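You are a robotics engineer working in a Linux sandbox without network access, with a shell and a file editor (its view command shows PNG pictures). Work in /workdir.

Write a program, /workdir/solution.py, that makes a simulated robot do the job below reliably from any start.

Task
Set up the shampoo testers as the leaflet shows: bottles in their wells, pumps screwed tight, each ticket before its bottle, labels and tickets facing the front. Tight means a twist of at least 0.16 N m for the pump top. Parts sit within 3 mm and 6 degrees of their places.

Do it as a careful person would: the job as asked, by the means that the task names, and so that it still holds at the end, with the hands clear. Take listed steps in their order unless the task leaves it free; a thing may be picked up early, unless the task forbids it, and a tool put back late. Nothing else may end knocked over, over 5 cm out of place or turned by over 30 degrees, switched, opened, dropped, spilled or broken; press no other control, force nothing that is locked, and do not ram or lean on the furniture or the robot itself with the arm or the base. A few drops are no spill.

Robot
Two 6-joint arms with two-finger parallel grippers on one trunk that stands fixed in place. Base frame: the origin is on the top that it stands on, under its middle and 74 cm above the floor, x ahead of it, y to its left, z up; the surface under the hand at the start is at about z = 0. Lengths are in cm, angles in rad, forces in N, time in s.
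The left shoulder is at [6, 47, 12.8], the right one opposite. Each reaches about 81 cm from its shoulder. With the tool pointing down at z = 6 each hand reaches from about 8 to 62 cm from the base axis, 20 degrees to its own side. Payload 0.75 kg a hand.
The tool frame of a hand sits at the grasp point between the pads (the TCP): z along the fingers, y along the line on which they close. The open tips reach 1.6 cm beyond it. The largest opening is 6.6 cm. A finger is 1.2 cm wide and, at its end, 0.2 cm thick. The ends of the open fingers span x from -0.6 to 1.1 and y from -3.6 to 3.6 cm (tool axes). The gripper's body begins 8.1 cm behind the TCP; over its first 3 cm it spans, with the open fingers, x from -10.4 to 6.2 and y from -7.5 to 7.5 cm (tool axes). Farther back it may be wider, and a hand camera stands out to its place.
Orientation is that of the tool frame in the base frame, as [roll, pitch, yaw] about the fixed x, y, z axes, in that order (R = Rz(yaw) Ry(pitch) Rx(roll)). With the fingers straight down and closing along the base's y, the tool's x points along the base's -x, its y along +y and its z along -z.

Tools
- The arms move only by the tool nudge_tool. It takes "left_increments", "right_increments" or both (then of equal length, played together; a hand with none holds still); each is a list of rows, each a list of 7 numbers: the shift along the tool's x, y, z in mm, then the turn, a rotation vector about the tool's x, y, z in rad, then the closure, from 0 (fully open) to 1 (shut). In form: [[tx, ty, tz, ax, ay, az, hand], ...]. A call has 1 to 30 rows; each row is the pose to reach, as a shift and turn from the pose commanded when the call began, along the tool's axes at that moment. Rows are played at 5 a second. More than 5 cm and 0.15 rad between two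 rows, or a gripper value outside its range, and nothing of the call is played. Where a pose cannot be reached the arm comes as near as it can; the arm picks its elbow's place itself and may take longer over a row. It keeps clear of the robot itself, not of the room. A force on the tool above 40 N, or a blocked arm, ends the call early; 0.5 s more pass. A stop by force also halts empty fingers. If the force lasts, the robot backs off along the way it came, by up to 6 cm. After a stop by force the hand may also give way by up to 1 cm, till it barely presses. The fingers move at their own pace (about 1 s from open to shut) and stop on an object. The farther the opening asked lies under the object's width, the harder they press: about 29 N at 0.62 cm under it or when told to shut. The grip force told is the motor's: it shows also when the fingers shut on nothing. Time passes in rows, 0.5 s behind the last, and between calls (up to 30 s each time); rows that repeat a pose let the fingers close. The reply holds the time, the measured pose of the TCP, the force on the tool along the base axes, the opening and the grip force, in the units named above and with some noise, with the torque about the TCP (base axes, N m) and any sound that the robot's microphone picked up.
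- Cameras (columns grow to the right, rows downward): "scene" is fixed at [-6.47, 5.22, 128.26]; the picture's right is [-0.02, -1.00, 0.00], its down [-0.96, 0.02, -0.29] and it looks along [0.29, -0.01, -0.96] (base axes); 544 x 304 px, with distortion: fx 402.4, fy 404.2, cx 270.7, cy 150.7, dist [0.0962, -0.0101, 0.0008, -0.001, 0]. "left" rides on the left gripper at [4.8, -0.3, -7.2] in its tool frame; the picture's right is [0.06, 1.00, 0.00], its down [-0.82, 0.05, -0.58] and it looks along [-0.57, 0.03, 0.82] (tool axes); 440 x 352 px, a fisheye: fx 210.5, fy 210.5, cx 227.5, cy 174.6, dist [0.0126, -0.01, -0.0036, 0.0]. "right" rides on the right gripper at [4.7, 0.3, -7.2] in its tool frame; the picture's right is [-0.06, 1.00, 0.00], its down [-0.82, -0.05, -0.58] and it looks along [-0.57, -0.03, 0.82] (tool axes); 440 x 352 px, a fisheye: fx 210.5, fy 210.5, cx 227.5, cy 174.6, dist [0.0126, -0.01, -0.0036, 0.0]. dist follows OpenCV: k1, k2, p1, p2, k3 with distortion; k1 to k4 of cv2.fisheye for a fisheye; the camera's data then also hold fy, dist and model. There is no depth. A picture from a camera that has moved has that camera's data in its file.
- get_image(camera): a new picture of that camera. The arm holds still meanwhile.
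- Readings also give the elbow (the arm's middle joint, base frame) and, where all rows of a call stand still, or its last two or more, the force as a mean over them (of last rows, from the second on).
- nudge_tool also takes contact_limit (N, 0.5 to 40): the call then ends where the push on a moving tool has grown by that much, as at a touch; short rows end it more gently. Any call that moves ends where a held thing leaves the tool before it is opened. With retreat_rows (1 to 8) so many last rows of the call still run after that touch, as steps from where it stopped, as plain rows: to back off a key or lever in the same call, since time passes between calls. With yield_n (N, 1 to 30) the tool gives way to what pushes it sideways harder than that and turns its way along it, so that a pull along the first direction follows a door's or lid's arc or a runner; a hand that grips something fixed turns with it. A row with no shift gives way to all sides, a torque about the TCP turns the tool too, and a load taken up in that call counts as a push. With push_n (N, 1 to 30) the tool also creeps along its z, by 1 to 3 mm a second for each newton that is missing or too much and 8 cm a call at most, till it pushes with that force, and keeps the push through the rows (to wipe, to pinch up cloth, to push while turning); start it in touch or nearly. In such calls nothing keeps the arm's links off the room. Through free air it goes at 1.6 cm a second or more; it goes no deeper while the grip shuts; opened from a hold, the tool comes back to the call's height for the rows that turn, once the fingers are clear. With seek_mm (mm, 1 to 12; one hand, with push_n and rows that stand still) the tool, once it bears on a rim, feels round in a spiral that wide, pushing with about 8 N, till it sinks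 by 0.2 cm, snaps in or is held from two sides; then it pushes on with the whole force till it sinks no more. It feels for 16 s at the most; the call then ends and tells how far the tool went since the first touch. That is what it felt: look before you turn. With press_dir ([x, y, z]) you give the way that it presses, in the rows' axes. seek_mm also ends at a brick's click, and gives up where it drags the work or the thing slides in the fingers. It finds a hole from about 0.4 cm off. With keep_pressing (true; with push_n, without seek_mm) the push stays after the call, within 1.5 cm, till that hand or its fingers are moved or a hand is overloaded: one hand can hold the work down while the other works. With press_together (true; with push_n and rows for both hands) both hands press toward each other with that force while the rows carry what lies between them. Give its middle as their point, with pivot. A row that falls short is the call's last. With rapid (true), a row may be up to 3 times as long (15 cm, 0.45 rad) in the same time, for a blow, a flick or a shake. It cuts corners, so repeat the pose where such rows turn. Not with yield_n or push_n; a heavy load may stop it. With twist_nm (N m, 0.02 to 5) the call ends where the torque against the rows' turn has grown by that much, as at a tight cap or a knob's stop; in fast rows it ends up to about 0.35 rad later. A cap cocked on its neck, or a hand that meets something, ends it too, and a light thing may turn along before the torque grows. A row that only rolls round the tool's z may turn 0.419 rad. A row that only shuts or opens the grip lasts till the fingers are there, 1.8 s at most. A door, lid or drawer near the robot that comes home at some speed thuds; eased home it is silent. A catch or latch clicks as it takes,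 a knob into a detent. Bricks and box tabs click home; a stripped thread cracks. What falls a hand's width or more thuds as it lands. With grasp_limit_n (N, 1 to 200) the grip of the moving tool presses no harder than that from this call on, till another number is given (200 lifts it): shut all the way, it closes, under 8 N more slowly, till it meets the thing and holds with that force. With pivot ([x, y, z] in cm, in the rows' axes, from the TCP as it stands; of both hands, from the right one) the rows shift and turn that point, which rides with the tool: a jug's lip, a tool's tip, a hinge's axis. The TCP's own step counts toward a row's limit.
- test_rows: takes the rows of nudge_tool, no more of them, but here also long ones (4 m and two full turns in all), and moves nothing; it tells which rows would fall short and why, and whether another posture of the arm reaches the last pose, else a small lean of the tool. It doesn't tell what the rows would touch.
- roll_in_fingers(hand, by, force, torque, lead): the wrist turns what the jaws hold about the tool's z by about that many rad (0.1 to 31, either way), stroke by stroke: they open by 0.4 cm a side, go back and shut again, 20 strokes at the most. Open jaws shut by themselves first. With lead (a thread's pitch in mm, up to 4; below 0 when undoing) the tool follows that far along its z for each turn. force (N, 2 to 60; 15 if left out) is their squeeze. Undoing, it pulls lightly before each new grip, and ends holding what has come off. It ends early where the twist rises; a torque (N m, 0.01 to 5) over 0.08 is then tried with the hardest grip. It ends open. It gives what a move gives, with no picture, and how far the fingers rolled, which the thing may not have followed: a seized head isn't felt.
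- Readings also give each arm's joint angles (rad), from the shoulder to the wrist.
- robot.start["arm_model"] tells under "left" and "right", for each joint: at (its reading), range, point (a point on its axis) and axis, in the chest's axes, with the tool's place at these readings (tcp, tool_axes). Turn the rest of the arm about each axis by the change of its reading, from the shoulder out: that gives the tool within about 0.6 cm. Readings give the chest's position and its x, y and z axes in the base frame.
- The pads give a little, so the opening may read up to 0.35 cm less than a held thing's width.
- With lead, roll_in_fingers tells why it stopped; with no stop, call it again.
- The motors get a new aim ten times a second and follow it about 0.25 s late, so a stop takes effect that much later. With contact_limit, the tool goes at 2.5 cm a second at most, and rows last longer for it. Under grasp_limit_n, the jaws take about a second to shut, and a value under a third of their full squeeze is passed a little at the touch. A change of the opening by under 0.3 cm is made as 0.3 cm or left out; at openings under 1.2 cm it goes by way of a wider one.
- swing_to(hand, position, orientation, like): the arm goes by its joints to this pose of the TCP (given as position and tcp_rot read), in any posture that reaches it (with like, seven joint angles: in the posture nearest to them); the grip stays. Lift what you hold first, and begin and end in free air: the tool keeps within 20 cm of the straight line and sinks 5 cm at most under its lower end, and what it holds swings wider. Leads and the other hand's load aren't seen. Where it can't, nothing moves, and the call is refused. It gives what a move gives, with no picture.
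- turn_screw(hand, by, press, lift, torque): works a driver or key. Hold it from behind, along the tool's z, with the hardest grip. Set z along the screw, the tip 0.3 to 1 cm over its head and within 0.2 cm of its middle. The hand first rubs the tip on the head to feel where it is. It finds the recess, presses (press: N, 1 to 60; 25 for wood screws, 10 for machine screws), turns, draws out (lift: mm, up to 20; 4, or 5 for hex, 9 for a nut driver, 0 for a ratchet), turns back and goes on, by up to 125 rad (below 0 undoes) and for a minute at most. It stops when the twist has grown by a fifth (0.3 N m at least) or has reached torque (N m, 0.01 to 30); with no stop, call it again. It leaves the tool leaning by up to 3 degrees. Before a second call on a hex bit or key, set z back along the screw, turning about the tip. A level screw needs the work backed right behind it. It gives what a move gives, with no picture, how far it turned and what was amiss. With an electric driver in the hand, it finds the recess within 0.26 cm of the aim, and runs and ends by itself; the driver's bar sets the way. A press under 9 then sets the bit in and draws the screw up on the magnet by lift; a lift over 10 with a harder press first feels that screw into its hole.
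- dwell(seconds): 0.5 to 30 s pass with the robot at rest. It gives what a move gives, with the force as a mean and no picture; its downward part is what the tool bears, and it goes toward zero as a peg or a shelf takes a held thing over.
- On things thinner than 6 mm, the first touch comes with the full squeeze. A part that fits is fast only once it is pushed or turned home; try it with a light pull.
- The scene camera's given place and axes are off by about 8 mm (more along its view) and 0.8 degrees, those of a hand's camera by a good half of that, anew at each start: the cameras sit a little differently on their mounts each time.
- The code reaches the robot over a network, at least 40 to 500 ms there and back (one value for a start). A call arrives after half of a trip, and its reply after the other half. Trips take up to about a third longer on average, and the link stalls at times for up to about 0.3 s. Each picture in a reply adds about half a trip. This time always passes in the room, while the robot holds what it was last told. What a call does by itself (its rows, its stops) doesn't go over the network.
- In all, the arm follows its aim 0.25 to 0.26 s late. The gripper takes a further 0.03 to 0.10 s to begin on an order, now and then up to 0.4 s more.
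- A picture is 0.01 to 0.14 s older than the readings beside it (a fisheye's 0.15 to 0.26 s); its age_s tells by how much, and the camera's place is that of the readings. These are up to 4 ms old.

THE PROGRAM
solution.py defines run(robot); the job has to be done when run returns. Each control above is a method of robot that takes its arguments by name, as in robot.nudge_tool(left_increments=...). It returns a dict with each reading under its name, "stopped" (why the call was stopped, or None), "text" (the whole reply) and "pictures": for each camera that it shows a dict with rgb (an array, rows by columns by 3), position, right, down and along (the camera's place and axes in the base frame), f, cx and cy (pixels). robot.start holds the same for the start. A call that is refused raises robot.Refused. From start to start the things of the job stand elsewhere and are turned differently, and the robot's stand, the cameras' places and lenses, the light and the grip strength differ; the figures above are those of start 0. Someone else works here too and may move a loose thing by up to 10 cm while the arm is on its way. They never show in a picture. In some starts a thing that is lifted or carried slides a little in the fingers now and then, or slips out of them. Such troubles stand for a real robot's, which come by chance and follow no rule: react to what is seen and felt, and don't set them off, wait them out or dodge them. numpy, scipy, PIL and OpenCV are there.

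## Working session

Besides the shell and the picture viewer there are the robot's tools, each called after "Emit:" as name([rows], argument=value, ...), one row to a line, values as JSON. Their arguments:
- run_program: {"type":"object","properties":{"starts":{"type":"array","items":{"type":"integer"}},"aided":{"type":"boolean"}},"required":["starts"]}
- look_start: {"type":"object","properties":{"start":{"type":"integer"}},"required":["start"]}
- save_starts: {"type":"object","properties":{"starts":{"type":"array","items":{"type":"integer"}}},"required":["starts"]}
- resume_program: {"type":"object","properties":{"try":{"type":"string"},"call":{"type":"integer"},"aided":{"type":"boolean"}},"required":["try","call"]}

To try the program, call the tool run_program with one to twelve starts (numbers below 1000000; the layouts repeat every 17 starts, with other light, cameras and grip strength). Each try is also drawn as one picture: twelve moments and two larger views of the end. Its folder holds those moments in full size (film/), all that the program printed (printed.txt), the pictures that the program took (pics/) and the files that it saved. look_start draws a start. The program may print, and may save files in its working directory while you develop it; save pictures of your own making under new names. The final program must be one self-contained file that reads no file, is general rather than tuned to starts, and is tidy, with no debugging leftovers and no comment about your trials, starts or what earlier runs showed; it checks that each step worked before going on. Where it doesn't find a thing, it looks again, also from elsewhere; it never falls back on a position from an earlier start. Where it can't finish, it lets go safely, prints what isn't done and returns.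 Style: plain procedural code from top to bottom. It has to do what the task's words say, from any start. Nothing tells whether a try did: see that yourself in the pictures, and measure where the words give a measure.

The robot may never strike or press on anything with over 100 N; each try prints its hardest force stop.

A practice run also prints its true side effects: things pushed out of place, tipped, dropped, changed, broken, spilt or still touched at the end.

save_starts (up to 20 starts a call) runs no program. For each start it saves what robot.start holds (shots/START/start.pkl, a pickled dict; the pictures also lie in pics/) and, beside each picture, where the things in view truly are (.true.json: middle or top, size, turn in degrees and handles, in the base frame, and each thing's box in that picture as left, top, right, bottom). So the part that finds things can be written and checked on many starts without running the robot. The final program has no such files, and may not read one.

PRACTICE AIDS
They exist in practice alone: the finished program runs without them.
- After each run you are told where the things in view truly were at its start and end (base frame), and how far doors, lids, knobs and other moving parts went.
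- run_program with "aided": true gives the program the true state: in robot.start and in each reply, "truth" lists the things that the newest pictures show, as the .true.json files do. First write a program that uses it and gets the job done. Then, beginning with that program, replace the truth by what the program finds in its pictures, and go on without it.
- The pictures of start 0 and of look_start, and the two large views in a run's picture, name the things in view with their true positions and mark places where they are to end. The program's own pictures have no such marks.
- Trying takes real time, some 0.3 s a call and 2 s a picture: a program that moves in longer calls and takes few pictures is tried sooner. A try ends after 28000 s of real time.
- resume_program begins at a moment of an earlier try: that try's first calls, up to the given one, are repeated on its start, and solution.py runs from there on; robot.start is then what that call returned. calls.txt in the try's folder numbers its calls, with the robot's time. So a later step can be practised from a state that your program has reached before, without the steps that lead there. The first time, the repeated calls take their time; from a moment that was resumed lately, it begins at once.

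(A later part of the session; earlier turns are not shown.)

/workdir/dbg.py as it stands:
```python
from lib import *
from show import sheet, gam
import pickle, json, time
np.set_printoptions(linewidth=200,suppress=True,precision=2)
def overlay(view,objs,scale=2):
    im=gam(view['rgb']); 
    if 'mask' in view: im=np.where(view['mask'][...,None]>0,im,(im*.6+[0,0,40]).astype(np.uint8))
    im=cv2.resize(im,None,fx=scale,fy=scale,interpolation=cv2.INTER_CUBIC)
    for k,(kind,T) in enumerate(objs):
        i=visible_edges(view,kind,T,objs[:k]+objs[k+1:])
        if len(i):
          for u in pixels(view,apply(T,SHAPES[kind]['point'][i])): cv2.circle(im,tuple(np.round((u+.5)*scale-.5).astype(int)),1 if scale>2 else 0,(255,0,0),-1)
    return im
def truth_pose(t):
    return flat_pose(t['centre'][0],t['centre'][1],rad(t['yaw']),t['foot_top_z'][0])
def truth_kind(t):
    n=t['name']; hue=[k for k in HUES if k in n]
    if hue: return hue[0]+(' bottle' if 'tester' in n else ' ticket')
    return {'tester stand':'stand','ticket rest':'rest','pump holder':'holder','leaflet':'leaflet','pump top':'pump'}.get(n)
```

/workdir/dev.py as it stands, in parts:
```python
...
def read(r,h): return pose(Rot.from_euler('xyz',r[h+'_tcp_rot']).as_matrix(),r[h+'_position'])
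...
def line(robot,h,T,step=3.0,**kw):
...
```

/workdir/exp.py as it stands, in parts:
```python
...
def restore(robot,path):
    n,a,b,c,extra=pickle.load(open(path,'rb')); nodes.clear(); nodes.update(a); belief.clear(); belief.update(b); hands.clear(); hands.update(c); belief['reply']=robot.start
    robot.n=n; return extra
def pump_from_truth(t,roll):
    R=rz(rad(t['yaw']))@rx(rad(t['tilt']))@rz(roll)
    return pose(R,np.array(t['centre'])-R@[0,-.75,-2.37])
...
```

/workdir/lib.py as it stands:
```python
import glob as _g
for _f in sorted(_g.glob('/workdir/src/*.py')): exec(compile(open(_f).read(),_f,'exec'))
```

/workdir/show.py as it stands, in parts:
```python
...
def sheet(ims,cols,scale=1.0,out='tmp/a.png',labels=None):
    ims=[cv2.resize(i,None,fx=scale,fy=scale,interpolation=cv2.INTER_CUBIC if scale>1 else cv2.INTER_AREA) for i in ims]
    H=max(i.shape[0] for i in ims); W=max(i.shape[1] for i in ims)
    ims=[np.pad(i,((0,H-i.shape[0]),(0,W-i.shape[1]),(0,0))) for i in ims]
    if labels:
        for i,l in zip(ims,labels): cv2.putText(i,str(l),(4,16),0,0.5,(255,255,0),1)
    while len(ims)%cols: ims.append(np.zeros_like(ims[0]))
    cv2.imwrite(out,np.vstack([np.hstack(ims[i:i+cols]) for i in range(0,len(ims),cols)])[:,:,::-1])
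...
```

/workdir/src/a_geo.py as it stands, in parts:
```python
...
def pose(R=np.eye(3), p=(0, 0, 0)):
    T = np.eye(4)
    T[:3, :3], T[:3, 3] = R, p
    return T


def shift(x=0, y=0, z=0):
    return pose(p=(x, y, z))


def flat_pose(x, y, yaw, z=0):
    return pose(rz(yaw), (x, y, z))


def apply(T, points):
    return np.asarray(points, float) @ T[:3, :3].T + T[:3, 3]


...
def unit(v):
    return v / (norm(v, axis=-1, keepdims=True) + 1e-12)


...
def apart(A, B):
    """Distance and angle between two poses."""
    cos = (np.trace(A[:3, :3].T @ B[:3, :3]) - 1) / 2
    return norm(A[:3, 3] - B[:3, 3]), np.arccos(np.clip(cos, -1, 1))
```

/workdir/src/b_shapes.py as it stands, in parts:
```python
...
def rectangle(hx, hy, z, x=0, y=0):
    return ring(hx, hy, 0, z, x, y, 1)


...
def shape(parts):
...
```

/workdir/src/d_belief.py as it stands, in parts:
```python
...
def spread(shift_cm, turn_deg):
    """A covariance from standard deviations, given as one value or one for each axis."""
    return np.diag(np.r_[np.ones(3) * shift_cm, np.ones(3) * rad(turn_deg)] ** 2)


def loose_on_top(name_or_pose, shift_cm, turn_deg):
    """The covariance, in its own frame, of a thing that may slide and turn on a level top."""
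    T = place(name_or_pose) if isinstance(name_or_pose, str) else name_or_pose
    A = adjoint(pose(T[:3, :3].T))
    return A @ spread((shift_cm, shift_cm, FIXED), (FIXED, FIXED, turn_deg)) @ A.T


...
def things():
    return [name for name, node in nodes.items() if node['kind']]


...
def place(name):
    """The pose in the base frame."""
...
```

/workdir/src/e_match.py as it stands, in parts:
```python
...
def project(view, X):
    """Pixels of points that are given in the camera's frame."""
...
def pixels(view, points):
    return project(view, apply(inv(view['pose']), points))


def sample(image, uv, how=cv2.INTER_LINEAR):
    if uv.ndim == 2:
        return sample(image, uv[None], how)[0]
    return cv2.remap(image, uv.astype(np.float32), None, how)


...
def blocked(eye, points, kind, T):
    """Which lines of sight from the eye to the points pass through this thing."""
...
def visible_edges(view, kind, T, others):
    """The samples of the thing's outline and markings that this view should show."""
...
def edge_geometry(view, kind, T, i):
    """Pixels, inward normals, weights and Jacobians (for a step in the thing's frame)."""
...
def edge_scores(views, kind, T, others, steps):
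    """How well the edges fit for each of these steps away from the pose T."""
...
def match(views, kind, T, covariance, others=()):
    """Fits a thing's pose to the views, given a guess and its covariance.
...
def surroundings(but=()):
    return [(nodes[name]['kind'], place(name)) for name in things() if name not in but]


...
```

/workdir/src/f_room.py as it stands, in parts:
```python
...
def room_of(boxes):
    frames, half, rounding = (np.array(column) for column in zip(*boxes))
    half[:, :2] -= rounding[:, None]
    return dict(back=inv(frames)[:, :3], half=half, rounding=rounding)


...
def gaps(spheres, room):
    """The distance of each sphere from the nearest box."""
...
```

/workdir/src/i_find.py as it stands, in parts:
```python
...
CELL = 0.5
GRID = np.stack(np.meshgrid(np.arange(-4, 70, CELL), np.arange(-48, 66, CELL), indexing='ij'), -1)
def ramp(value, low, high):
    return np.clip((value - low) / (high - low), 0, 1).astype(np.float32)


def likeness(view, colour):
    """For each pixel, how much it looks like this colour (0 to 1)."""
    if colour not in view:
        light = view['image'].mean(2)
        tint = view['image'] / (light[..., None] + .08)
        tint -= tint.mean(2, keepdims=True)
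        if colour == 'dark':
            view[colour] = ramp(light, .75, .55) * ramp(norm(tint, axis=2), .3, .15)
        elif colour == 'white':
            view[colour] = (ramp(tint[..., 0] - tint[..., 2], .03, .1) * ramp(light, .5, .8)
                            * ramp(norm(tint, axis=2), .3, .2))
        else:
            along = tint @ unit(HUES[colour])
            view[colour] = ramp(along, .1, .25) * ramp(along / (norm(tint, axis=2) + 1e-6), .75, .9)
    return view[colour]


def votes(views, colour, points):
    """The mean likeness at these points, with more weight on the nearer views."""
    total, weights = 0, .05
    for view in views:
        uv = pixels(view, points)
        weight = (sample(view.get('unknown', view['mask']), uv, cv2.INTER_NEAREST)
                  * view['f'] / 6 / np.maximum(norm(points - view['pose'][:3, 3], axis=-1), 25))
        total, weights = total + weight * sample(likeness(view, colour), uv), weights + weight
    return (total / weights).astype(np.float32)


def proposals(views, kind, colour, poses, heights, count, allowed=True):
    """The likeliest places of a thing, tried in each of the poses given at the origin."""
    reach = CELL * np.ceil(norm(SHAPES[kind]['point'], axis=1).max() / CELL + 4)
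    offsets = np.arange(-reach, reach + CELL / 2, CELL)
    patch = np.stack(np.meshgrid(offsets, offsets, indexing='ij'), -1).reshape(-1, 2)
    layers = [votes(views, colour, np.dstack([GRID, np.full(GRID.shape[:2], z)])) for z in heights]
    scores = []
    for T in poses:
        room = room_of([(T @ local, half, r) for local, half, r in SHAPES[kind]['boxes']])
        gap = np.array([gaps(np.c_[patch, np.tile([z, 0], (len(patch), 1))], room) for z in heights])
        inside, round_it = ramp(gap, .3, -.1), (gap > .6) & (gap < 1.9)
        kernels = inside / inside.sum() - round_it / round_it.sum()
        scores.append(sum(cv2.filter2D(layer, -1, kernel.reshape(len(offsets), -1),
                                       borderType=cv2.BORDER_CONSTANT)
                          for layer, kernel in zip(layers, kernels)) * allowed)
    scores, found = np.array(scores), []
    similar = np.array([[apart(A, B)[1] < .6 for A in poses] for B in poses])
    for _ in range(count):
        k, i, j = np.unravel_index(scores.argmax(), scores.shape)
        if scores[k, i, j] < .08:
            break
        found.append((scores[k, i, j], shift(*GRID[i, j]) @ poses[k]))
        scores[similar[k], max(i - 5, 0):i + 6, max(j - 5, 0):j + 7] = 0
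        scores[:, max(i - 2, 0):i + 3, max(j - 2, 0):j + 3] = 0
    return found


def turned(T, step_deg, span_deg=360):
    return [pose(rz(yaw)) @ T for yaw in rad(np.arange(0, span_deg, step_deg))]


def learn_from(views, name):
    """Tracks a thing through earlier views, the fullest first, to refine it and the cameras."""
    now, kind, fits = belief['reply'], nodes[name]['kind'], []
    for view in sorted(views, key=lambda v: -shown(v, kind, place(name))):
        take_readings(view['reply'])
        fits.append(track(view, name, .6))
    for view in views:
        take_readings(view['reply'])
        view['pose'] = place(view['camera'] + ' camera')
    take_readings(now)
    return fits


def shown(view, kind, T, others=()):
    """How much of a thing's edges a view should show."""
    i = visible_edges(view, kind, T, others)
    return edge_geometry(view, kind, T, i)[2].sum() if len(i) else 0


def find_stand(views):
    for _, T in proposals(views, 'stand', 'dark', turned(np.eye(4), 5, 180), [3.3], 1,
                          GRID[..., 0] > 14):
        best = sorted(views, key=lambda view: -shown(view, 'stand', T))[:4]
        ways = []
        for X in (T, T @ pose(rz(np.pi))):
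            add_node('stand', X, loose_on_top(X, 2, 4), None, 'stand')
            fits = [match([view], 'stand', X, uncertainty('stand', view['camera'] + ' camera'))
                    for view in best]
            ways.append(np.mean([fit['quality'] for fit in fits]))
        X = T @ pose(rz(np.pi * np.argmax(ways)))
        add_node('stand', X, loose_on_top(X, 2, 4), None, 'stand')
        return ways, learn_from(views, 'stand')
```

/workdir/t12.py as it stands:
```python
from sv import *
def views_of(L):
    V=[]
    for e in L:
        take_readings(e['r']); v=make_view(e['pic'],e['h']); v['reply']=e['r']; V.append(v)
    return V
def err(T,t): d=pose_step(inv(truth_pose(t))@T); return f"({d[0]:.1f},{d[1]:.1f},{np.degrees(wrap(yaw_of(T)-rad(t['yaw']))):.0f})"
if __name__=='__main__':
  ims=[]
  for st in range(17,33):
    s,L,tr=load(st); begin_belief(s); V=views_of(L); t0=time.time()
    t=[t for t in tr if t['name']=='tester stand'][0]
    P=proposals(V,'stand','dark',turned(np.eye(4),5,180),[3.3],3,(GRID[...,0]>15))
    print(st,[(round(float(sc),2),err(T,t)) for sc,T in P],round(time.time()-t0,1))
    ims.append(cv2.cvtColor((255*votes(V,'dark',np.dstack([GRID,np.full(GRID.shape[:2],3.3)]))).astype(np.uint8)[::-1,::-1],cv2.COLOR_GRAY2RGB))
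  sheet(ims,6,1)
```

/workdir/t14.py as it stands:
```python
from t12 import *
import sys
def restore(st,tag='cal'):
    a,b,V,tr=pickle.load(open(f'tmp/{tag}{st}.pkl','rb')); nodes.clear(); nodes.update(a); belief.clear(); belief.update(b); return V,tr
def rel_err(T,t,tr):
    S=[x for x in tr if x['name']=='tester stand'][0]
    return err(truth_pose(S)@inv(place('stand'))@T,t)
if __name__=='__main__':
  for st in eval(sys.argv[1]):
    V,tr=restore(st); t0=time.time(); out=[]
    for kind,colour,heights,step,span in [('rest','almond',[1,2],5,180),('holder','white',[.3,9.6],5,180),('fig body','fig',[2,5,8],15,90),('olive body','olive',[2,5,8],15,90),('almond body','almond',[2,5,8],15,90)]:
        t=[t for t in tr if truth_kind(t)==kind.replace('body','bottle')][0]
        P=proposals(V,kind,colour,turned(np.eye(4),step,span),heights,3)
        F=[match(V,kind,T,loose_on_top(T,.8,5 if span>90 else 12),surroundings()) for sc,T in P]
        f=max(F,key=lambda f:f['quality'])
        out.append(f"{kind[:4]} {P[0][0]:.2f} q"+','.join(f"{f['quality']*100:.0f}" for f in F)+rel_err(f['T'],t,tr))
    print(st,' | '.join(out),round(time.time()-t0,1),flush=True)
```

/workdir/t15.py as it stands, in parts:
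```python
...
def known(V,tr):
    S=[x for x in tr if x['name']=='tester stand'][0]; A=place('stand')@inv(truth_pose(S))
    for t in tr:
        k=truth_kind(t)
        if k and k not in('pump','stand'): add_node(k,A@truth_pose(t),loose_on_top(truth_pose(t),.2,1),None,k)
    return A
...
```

View /workdir/tmp/a.png

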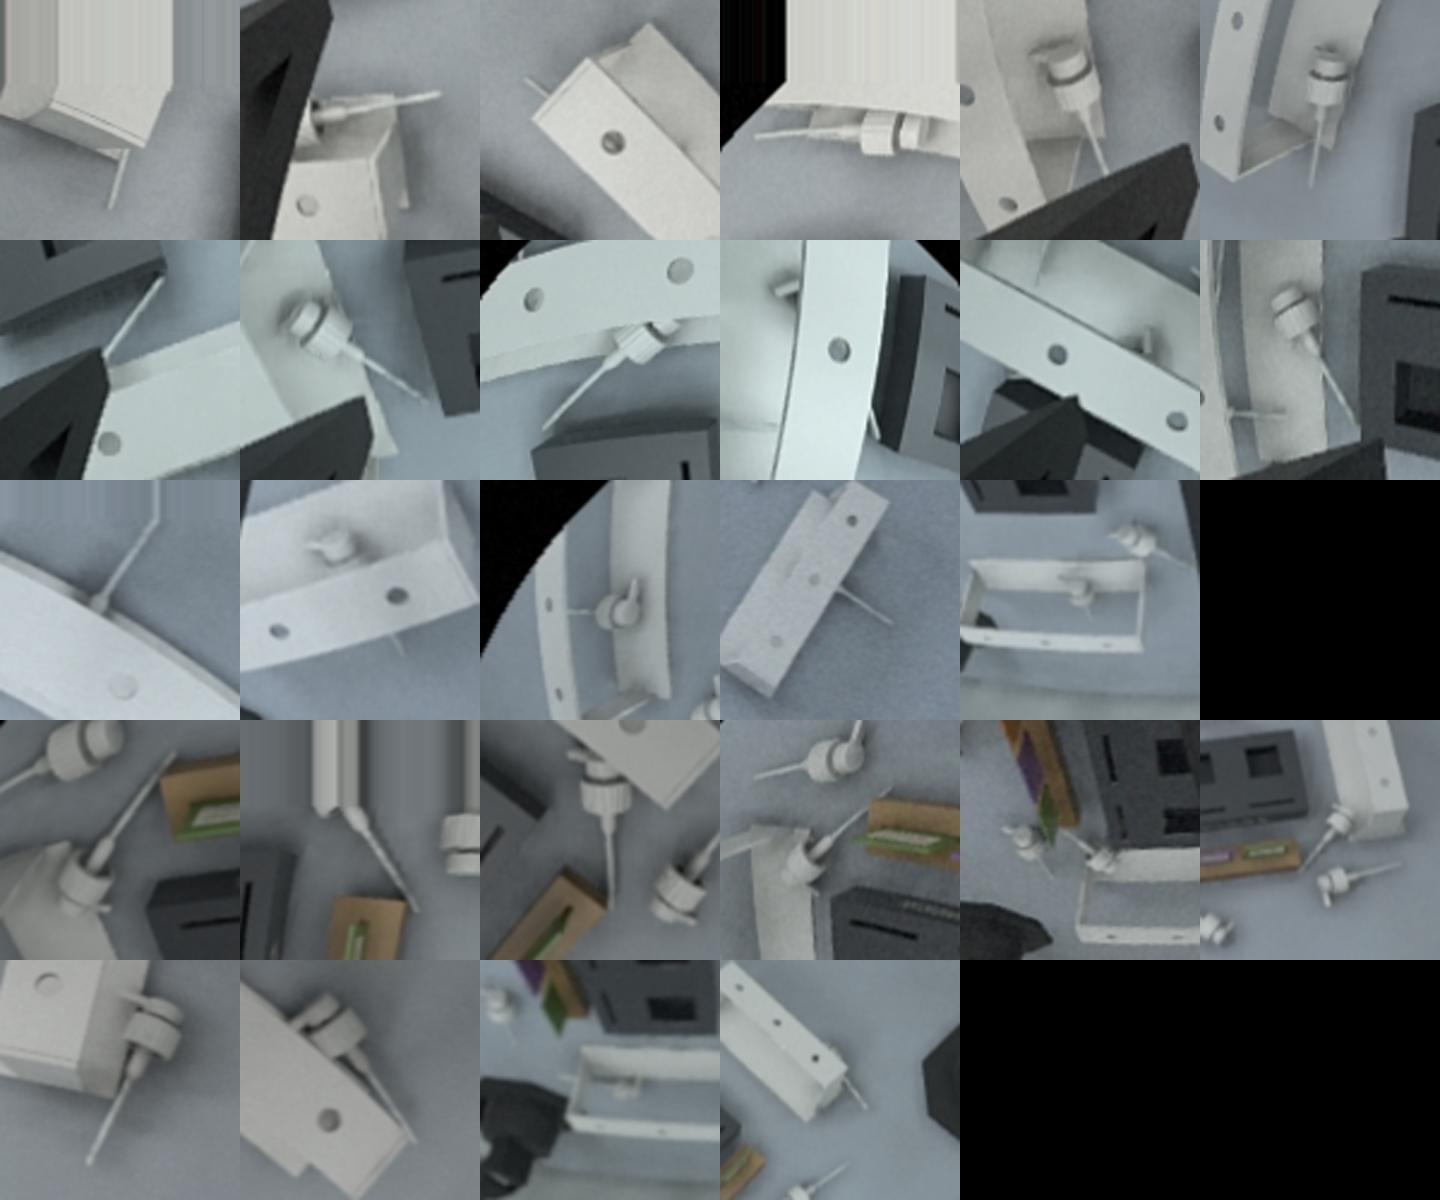

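```bash
cd /workdir; python3 - <<'E'
p='src/i_find.py'; s=open(p).read()
s=s[:s.index("def learn_from")]
s=s.replace('''def votes(views, colour, points):
    """The mean likeness at these points, with more weight on the nearer views."""
    total, weights = 0, .05
    for view in views:
        uv = pixels(view, points)
        weight = (sample(view.get('unknown', view['mask']), uv, cv2.INTER_NEAREST)
''','''def unexplained(view, known):
    """Marks the free pixels that show none of the known things."""
    mask = view['mask'].copy()
    for kind, T in known:
        for local, half, _ in SHAPES[kind]['boxes']:
            points = np.stack(np.meshgrid(*[np.linspace(-h, h, 2 + int(h)) for h in half]), -1)
            X = apply(inv(view['pose']) @ T @ local, points.reshape(-1, 3))
            X = X[X[:, 2] > .2 * norm(X, axis=1)]
            if len(X):
                cv2.fillConvexPoly(mask, cv2.convexHull(project(view, X).astype(np.int32)), 0)
    return cv2.erode(mask, np.ones((3, 3), np.uint8))


def votes(views, masks, colour, height):
    """The mean likeness over the grid at this height, with more weight on the nearer views."""
    points, total, weights = np.dstack([GRID, np.full(GRID.shape[:2], height)]), 0, .05
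    for view, mask in zip(views, masks):
        uv = pixels(view, points)
        weight = (sample(mask, uv, cv2.INTER_NEAREST)
''')
a=s.index("def proposals"); b=s.index("def turned")
s=s[:a]+'''def peaks(scores, poses, shifts, count):
    """The best distinct poses. The scores are indexed by pose and by the two axes of shifts."""
    found = []
    similar = np.array([[apart(A, B)[1] < .6 for A in poses] for B in poses])
    while len(found) < count and scores.max() > 0:
        k, i, j = np.unravel_index(scores.argmax(), scores.shape)
        found.append(shift(*shifts[i, j]) @ poses[k])
        scores[similar[k]] *= norm(shifts - shifts[i, j], axis=2) > 3.5
    return found


def by_colour(views, kind, colour, poses, heights, count, allowed=True, known=()):
    """The likeliest places of a thing on the grid, tried in each of the poses."""
    reach = CELL * np.ceil(norm(SHAPES[kind]['point'], axis=1).max() / CELL + 4)
    offsets = np.arange(-reach, reach + CELL / 2, CELL)
    patch = np.stack(np.meshgrid(offsets, offsets, indexing='ij'), -1).reshape(-1, 2)
    masks = [unexplained(view, known) for view in views]
    layers, scores = [votes(views, masks, colour, z) for z in heights], []
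    for T in poses:
        room = room_of([(T @ local, half, r) for local, half, r in SHAPES[kind]['boxes']])
        gap = np.array([gaps(np.c_[patch, np.tile([z, 0], (len(patch), 1))], room) for z in heights])
        inside, round_it = ramp(gap, .3, -.1), (gap > .6) & (gap < 1.9)
        kernels = inside / inside.sum() - round_it / round_it.sum()
        scores.append(sum(cv2.filter2D(layer, -1, kernel.reshape(len(offsets), -1),
                                       borderType=cv2.BORDER_CONSTANT)
                          for layer, kernel in zip(layers, kernels)))
    return peaks(np.array(scores) * allowed - .12, poses, GRID, count)


def by_edges(views, kind, poses, reach, count, step=CELL):
    """The likeliest places of a thing within reach (along x and y) of any of the poses."""
    shifts = np.stack(np.meshgrid(*[np.arange(-r, r + .1, step) for r in reach], indexing='ij'), -1)
    moves = np.c_[shifts.reshape(-1, 2), np.zeros(shifts[..., 0].size)]
    scores = [edge_scores(views, kind, T, (), np.c_[moves @ T[:3, :3], 0 * moves]) for T in poses]
    return peaks(np.reshape(scores, (len(poses), *shifts.shape[:2])), poses, shifts, count)


'''+s[b:]+'''def shown(view, kind, T, others=()):
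    """How much of a thing's edges a view should show."""
    i = visible_edges(view, kind, T, others)
    return edge_geometry(view, kind, T, i)[2].sum() if len(i) else 0


def face_colour(views, colour, T, points, others):
    """The mean likeness at points on a face that looks along -y, and how well it was seen."""
    points, total, weights = apply(T, points), 0, 0
    for view in views:
        eye, uv = view['pose'][:3, 3], pixels(view, points)
        weight = (ramp(unit(points - eye) @ T[:3, 1], .25, .6) * view['f'] / 6
                  / norm(points - eye, axis=1) * sample(view['mask'], uv, cv2.INTER_NEAREST))
        for other in others:
            weight *= ~blocked(eye, points, *other)
        total += (weight * sample(likeness(view, colour), uv)).mean()
        weights += weight.mean()
    return total / (weights + 1e-6), weights


def patch_of(x, y, z):
    """Points that cover a range of x and of z."""
    return np.array([[a, y, b] for a in np.linspace(*x, 5) for b in np.linspace(*z, 5)])
'''
open(p,'w').write(s)
E
cat > t17.py <<'E'
from t15 import *
from exp import pump_from_truth
LYING=pose(ry(np.pi/2),(0,0,COLLAR_RADIUS))
def perr(T,tr,A):
    best=None
    for t in tr:
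        if t['name']=='pump top':
            P=A@pump_from_truth(t,0); d=norm(apply(T,[0,0,-2.37])-apply(A,t['centre']))
            if best is None or d<best[0]: best=(d,np.degrees(np.arccos(np.clip(P[:3,2]@T[:3,2],-1,1))))
    return f"({best[0]:.1f},{best[1]:.0f})"
if __name__=='__main__':
 for st in eval(sys.argv[1]):
    V,tr=restore(st); A=known(V,tr); t0=time.time()
    P=by_colour(V,'pump axis','white',turned(LYING,10),[1.5],12,(GRID[...,0]>2)&(GRID[...,0]<64),surroundings()); t1=time.time()
    H=place('holder')
    Q=by_edges(V,'pump axis',[shift(*H[:2,3],.4)@T for T in turned(LYING,15)],(12,6),8); t2=time.time()
    out=[]
    for T in P+Q:
        f=match(V,'pump axis',T,spread(.5,(7,7,FIXED)),surroundings()); out.append(f"{f['quality']*100:.0f}"+('' if f['quality']<.35 else perr(f['T'],tr,A)))
    print(st,' '.join(out[:len(P)]),'|',' '.join(out[len(P):]),f'{t1-t0:.0f} {t2-t1:.0f} {time.time()-t2:.0f}',flush=True)
E
export OMP_NUM_THREADS=1 OPENBLAS_NUM_THREADS=1; python3 t17.py "range(17,25)" > tmp/o1 & python3 t17.py "range(25,33)" > tmp/o2; wait; cat tmp/o1 tmp/o2
```

```text
17 78(0.8,2) 84(1.0,1) 27 31 35 47(69.7,30) 24 23 28 29 82(0.8,13) 48(70.9,11) | 30 28 33 26 29 21 35 36(16.9,33) 0 2 4
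18 81(0.8,1) 80(0.5,1) 24 62(0.8,0) 23 31 26 19 35 20 18 22 | 61(0.8,0) 33 25 19 16 26 20 26 0 2 4
19 79(0.7,1) 76(1.1,1) 23 21 27 24 20 26 22 22 30 21 | 74(0.9,1) 31 25 21 19 30 29 46(2.4,2) 0 2 4
20 24 25 32 21 76(0.6,163) 85(0.8,1) 28 25 30 23 16 33 | 35(8.1,37) 67(0.9,1) 14 17 19 15 32 13 0 1 3
21 41(79.5,61) 46(85.5,91) 86(0.9,1) 83(0.8,1) 36(85.2,138) 30 24 30 21 31 33 32 | 69(1.2,3) 27 25 26 33 28 22 15 0 1 3
22 46(36.9,93) 46(84.2,23) 39(34.9,81) 42(75.0,108) 65(0.8,1) 42(80.8,56) 73(0.7,1) 30 40(53.3,166) 26 20 29 | 20 46(4.8,179) 23 26 22 27 13 26 0 1 3
23 84(0.7,7) 65(0.9,2) 87(0.6,1) 34 24 36(6.8,163) 37(6.7,157) 39(6.3,168) 26 19 28 42(56.5,157) | 84(0.7,7) 45(7.0,175) 21 32 37(6.6,174) 24 32 26 0 1 3
24 84(0.9,1) 84(0.6,0) 26 29 72(0.8,3) 25 28 26 35 31 33 26 | 73(0.8,3) 28 28 25 21 24 32 26 0 2 4
25 74(1.0,3) 74(0.9,1) 49(45.4,144) 26 21 24 18 29 24 22 23 28 | 70(0.9,1) 75(0.9,1) 29 35 28 29 23 29 0 2 4
26 79(1.1,1) 80(0.8,1) 84(0.7,179) 32 21 28 25 25 23 32 28 30 | 47(4.2,3) 39(7.6,3) 78(1.1,1) 19 51(4.8,178) 45(6.6,177) 19 20 0 2 6
27 51(1.1,1) 65(1.0,36) 18 30 20 50(0.7,176) 25 25 25 52(0.5,179) 22 24 | 31 50(0.7,176) 26 30 21 24 32 23 0 2 4
28 73(0.9,4) 55(1.5,1) 71(0.8,3) 36(6.8,177) 19 28 21 31 23 55(1.6,1) 19 23 | 73(0.9,4) 33 32 34 25 20 19 28 0 2 4
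29 31 24 21 75(0.8,2) 24 72(0.8,3) 26 24 37(62.1,105) 33 75(0.7,1) 24 | 72(0.9,3) 28 24 27 27 22 23 29 0 2 3
30 78(0.7,0) 83(0.7,1) 39(7.9,166) 42(7.4,157) 26 29 28 19 35(6.6,177) 40(6.1,113) 26 31 | 67(1.0,12) 31 24 23 20 29 22 28 0 2 4
31 24 86(1.0,0) 30 26 87(0.9,2) 40(88.9,88) 30 25 78(0.9,2) 30 22 30 | 27 21 27 27 17 24 24 17 0 1 3
32 32 71(0.8,1) 20 17 32 72(0.8,1) 37(6.8,172) 8 27 28 30 34 | 67(0.8,8) 19 22 46(4.6,177) 27 27 22 24 0 1 3
```

```bash
cd /workdir; python3 - <<'E'
p='src/i_find.py'; s=open(p).read()
s=s.replace('''        else:
            along = tint''','''        elif colour == 'odd':
            view[colour] = np.maximum(ramp(abs(light - 1), .3, .45), ramp(norm(tint, axis=2), .04, .08))
        else:
            along = tint''')
open(p,'w').write(s)
E
cat > t18.py <<'E'
from t15 import *
ims=[]
for st in eval(sys.argv[1]):
    V,tr=restore(st); A=known(V,tr); M=[unexplained(v,surroundings()) for v in V]
    m=votes(V,M,'odd',1)
    im=cv2.cvtColor((255*m).astype(np.uint8),cv2.COLOR_GRAY2RGB); im[...,2]=np.where(m>.55,0,im[...,2]); im=cv2.resize(im,None,fx=2,fy=2,interpolation=0)
    for t in tr:
        if not truth_kind(t):
            c=apply(A@flat_pose(*t['centre'][:2],rad(t['yaw'])),rectangle(*np.array(t['size'][:2])/2,0)); cv2.polylines(im,[np.c_[(c[:,1]+48)*4,(c[:,0]+4)*4].astype(np.int32)],True,(255,0,0))
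    ims.append(im[::-1,::-1].copy())
sheet(ims,3,1,labels=list(eval(sys.argv[1])))
print([(t['name'],t['size'],t['foot_top_z']) for t in tr if not truth_kind(t)])
E
python3 t18.py "[17,19,20,21,24,26,29,31,32]"
```

```text
[('new bud box', [10.7, 4.3, 7.6], [0.0, 7.6]), ('new bud box', [10.7, 4.3, 7.6], [0.0, 7.6]), ('lane divider', [12.7, 0.4, 10.5], [0.6, 11.1]), ('divider rest', [15.0, 5.0, 3.0], [0.0, 3.0]), ('new bud box', [10.7, 4.3, 7.6], [0.0, 7.6])]
```

View /workdir/tmp/a.png

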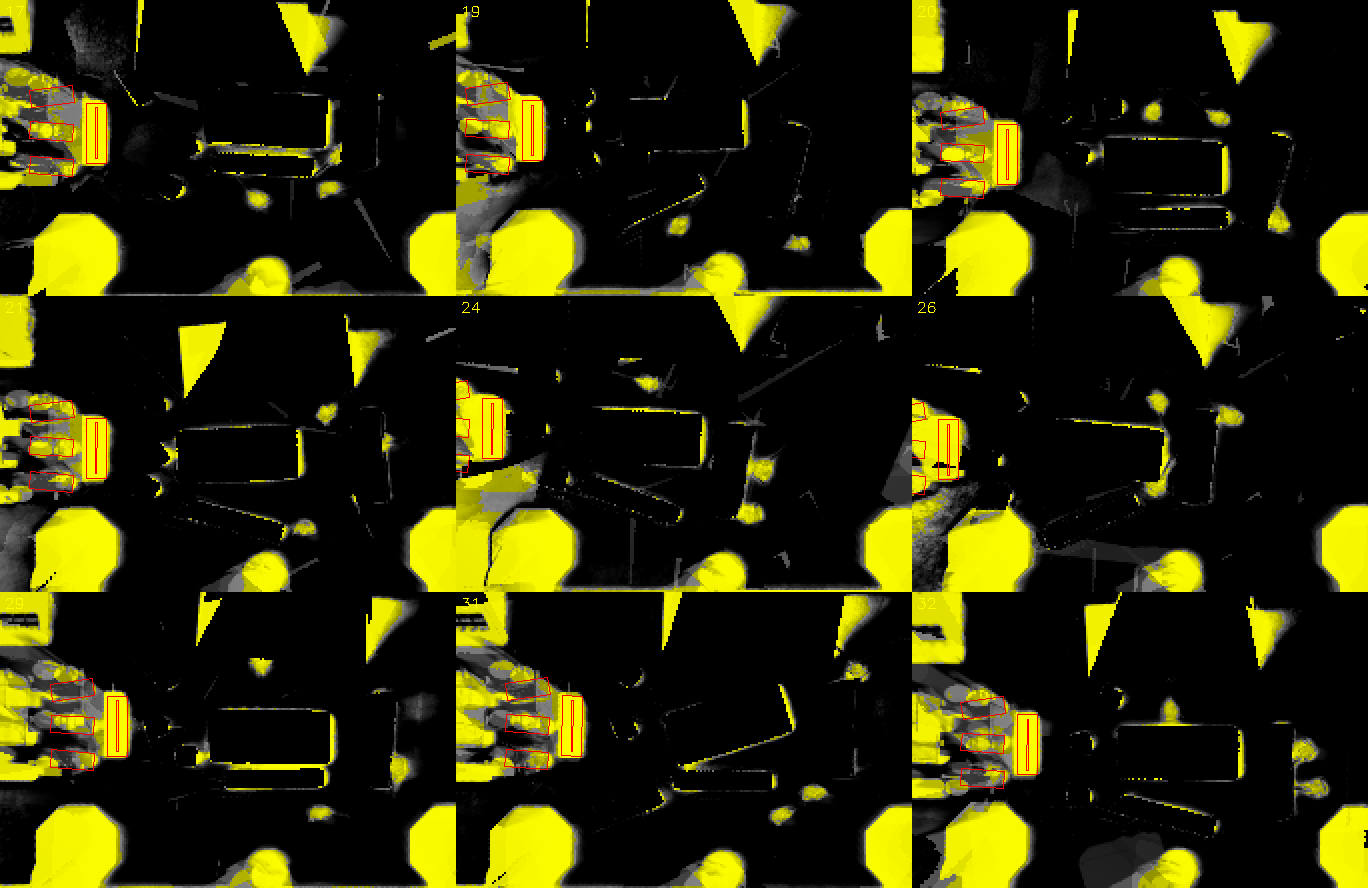

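```bash
cd /workdir; cat > t19.py <<'E'
from t14 import *
ims=[]
for st in eval(sys.argv[1]):
    V,tr=restore(st); t0=time.time(); t=[t for t in tr if t['name']=='leaflet'][0]
    P=by_edges(V,'leaflet',[flat_pose(60,8,rad(a)) for a in range(-102,-77,4)],(12,26),3,1)
    F=[match(V,'leaflet',T,loose_on_top(T,1,3),surroundings()) for T in P]; f=max(F,key=lambda f:f['quality'])
    print(st,[f"{f['quality']*100:.0f}" for f in F],rel_err(f['T'],t,tr),round(time.time()-t0),flush=True)
    g=np.stack(np.meshgrid(np.arange(-21,21,.08),np.arange(30,0,-.08),[0.]),-1)[:,:,0]; X=apply(f['T']@LEAFLET_FACE,g); tot=0;W=1e-6
    for v in V:
        uv=pixels(v,X); w=(sample(v['mask'],uv,cv2.INTER_NEAREST)*(v['f']/norm(X-v['pose'][:3,3],axis=-1))**4)[...,None]; tot=tot+w*sample(v['rgb'],uv); W=W+w
    im=gam((tot/W).astype(np.uint8))
    for x in range(-20,21,5): cv2.putText(im,str(x),(int((x+21)/.08)-4,372),0,.35,(255,0,0)); cv2.line(im,(int((x+21)/.08),355),(int((x+21)/.08),362),(255,0,0))
    for y in range(5,30,5): cv2.putText(im,'-'+str(y),(0,int((30-y)/.08)+4),0,.35,(255,0,0))
    ims.append(im)
sheet(ims[:4],2,1.4,out='tmp/'+sys.argv[2]+'.png')
E
export OMP_NUM_THREADS=1 OPENBLAS_NUM_THREADS=1; python3 t19.py "range(17,25)" a > tmp/o1 & python3 t19.py "range(25,33)" b > tmp/o2; wait; cat tmp/o1 tmp/o2
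```

```text
17 ['53', '53', '53'] (-0.2,-0.0,0) 1
18 ['47', '18', '19'] (-0.1,0.2,-0) 1
19 ['57', '27', '24'] (0.0,0.1,-1) 1
20 ['63', '36', '31'] (0.1,0.2,0) 1
21 ['60', '34', '60'] (-0.2,0.1,1) 1
22 ['52', '25', '24'] (-0.1,0.0,0) 1
23 ['50', '28', '20'] (0.2,0.2,0) 1
24 ['57', '24', '25'] (-0.1,0.4,1) 1
25 ['51', '23', '29'] (-0.2,0.3,1) 1
26 ['46', '22', '23'] (0.2,0.1,-0) 1
27 ['49', '49', '48'] (0.2,0.2,0) 1
28 ['51', '26', '24'] (-0.0,0.2,0) 1
29 ['48', '30', '24'] (-0.1,0.2,0) 1
30 ['44', '27', '24'] (-0.1,0.3,0) 1
31 ['58', '33', '34'] (-0.3,0.2,1) 1
32 ['50', '27', '24'] (0.1,0.1,-0) 1
```

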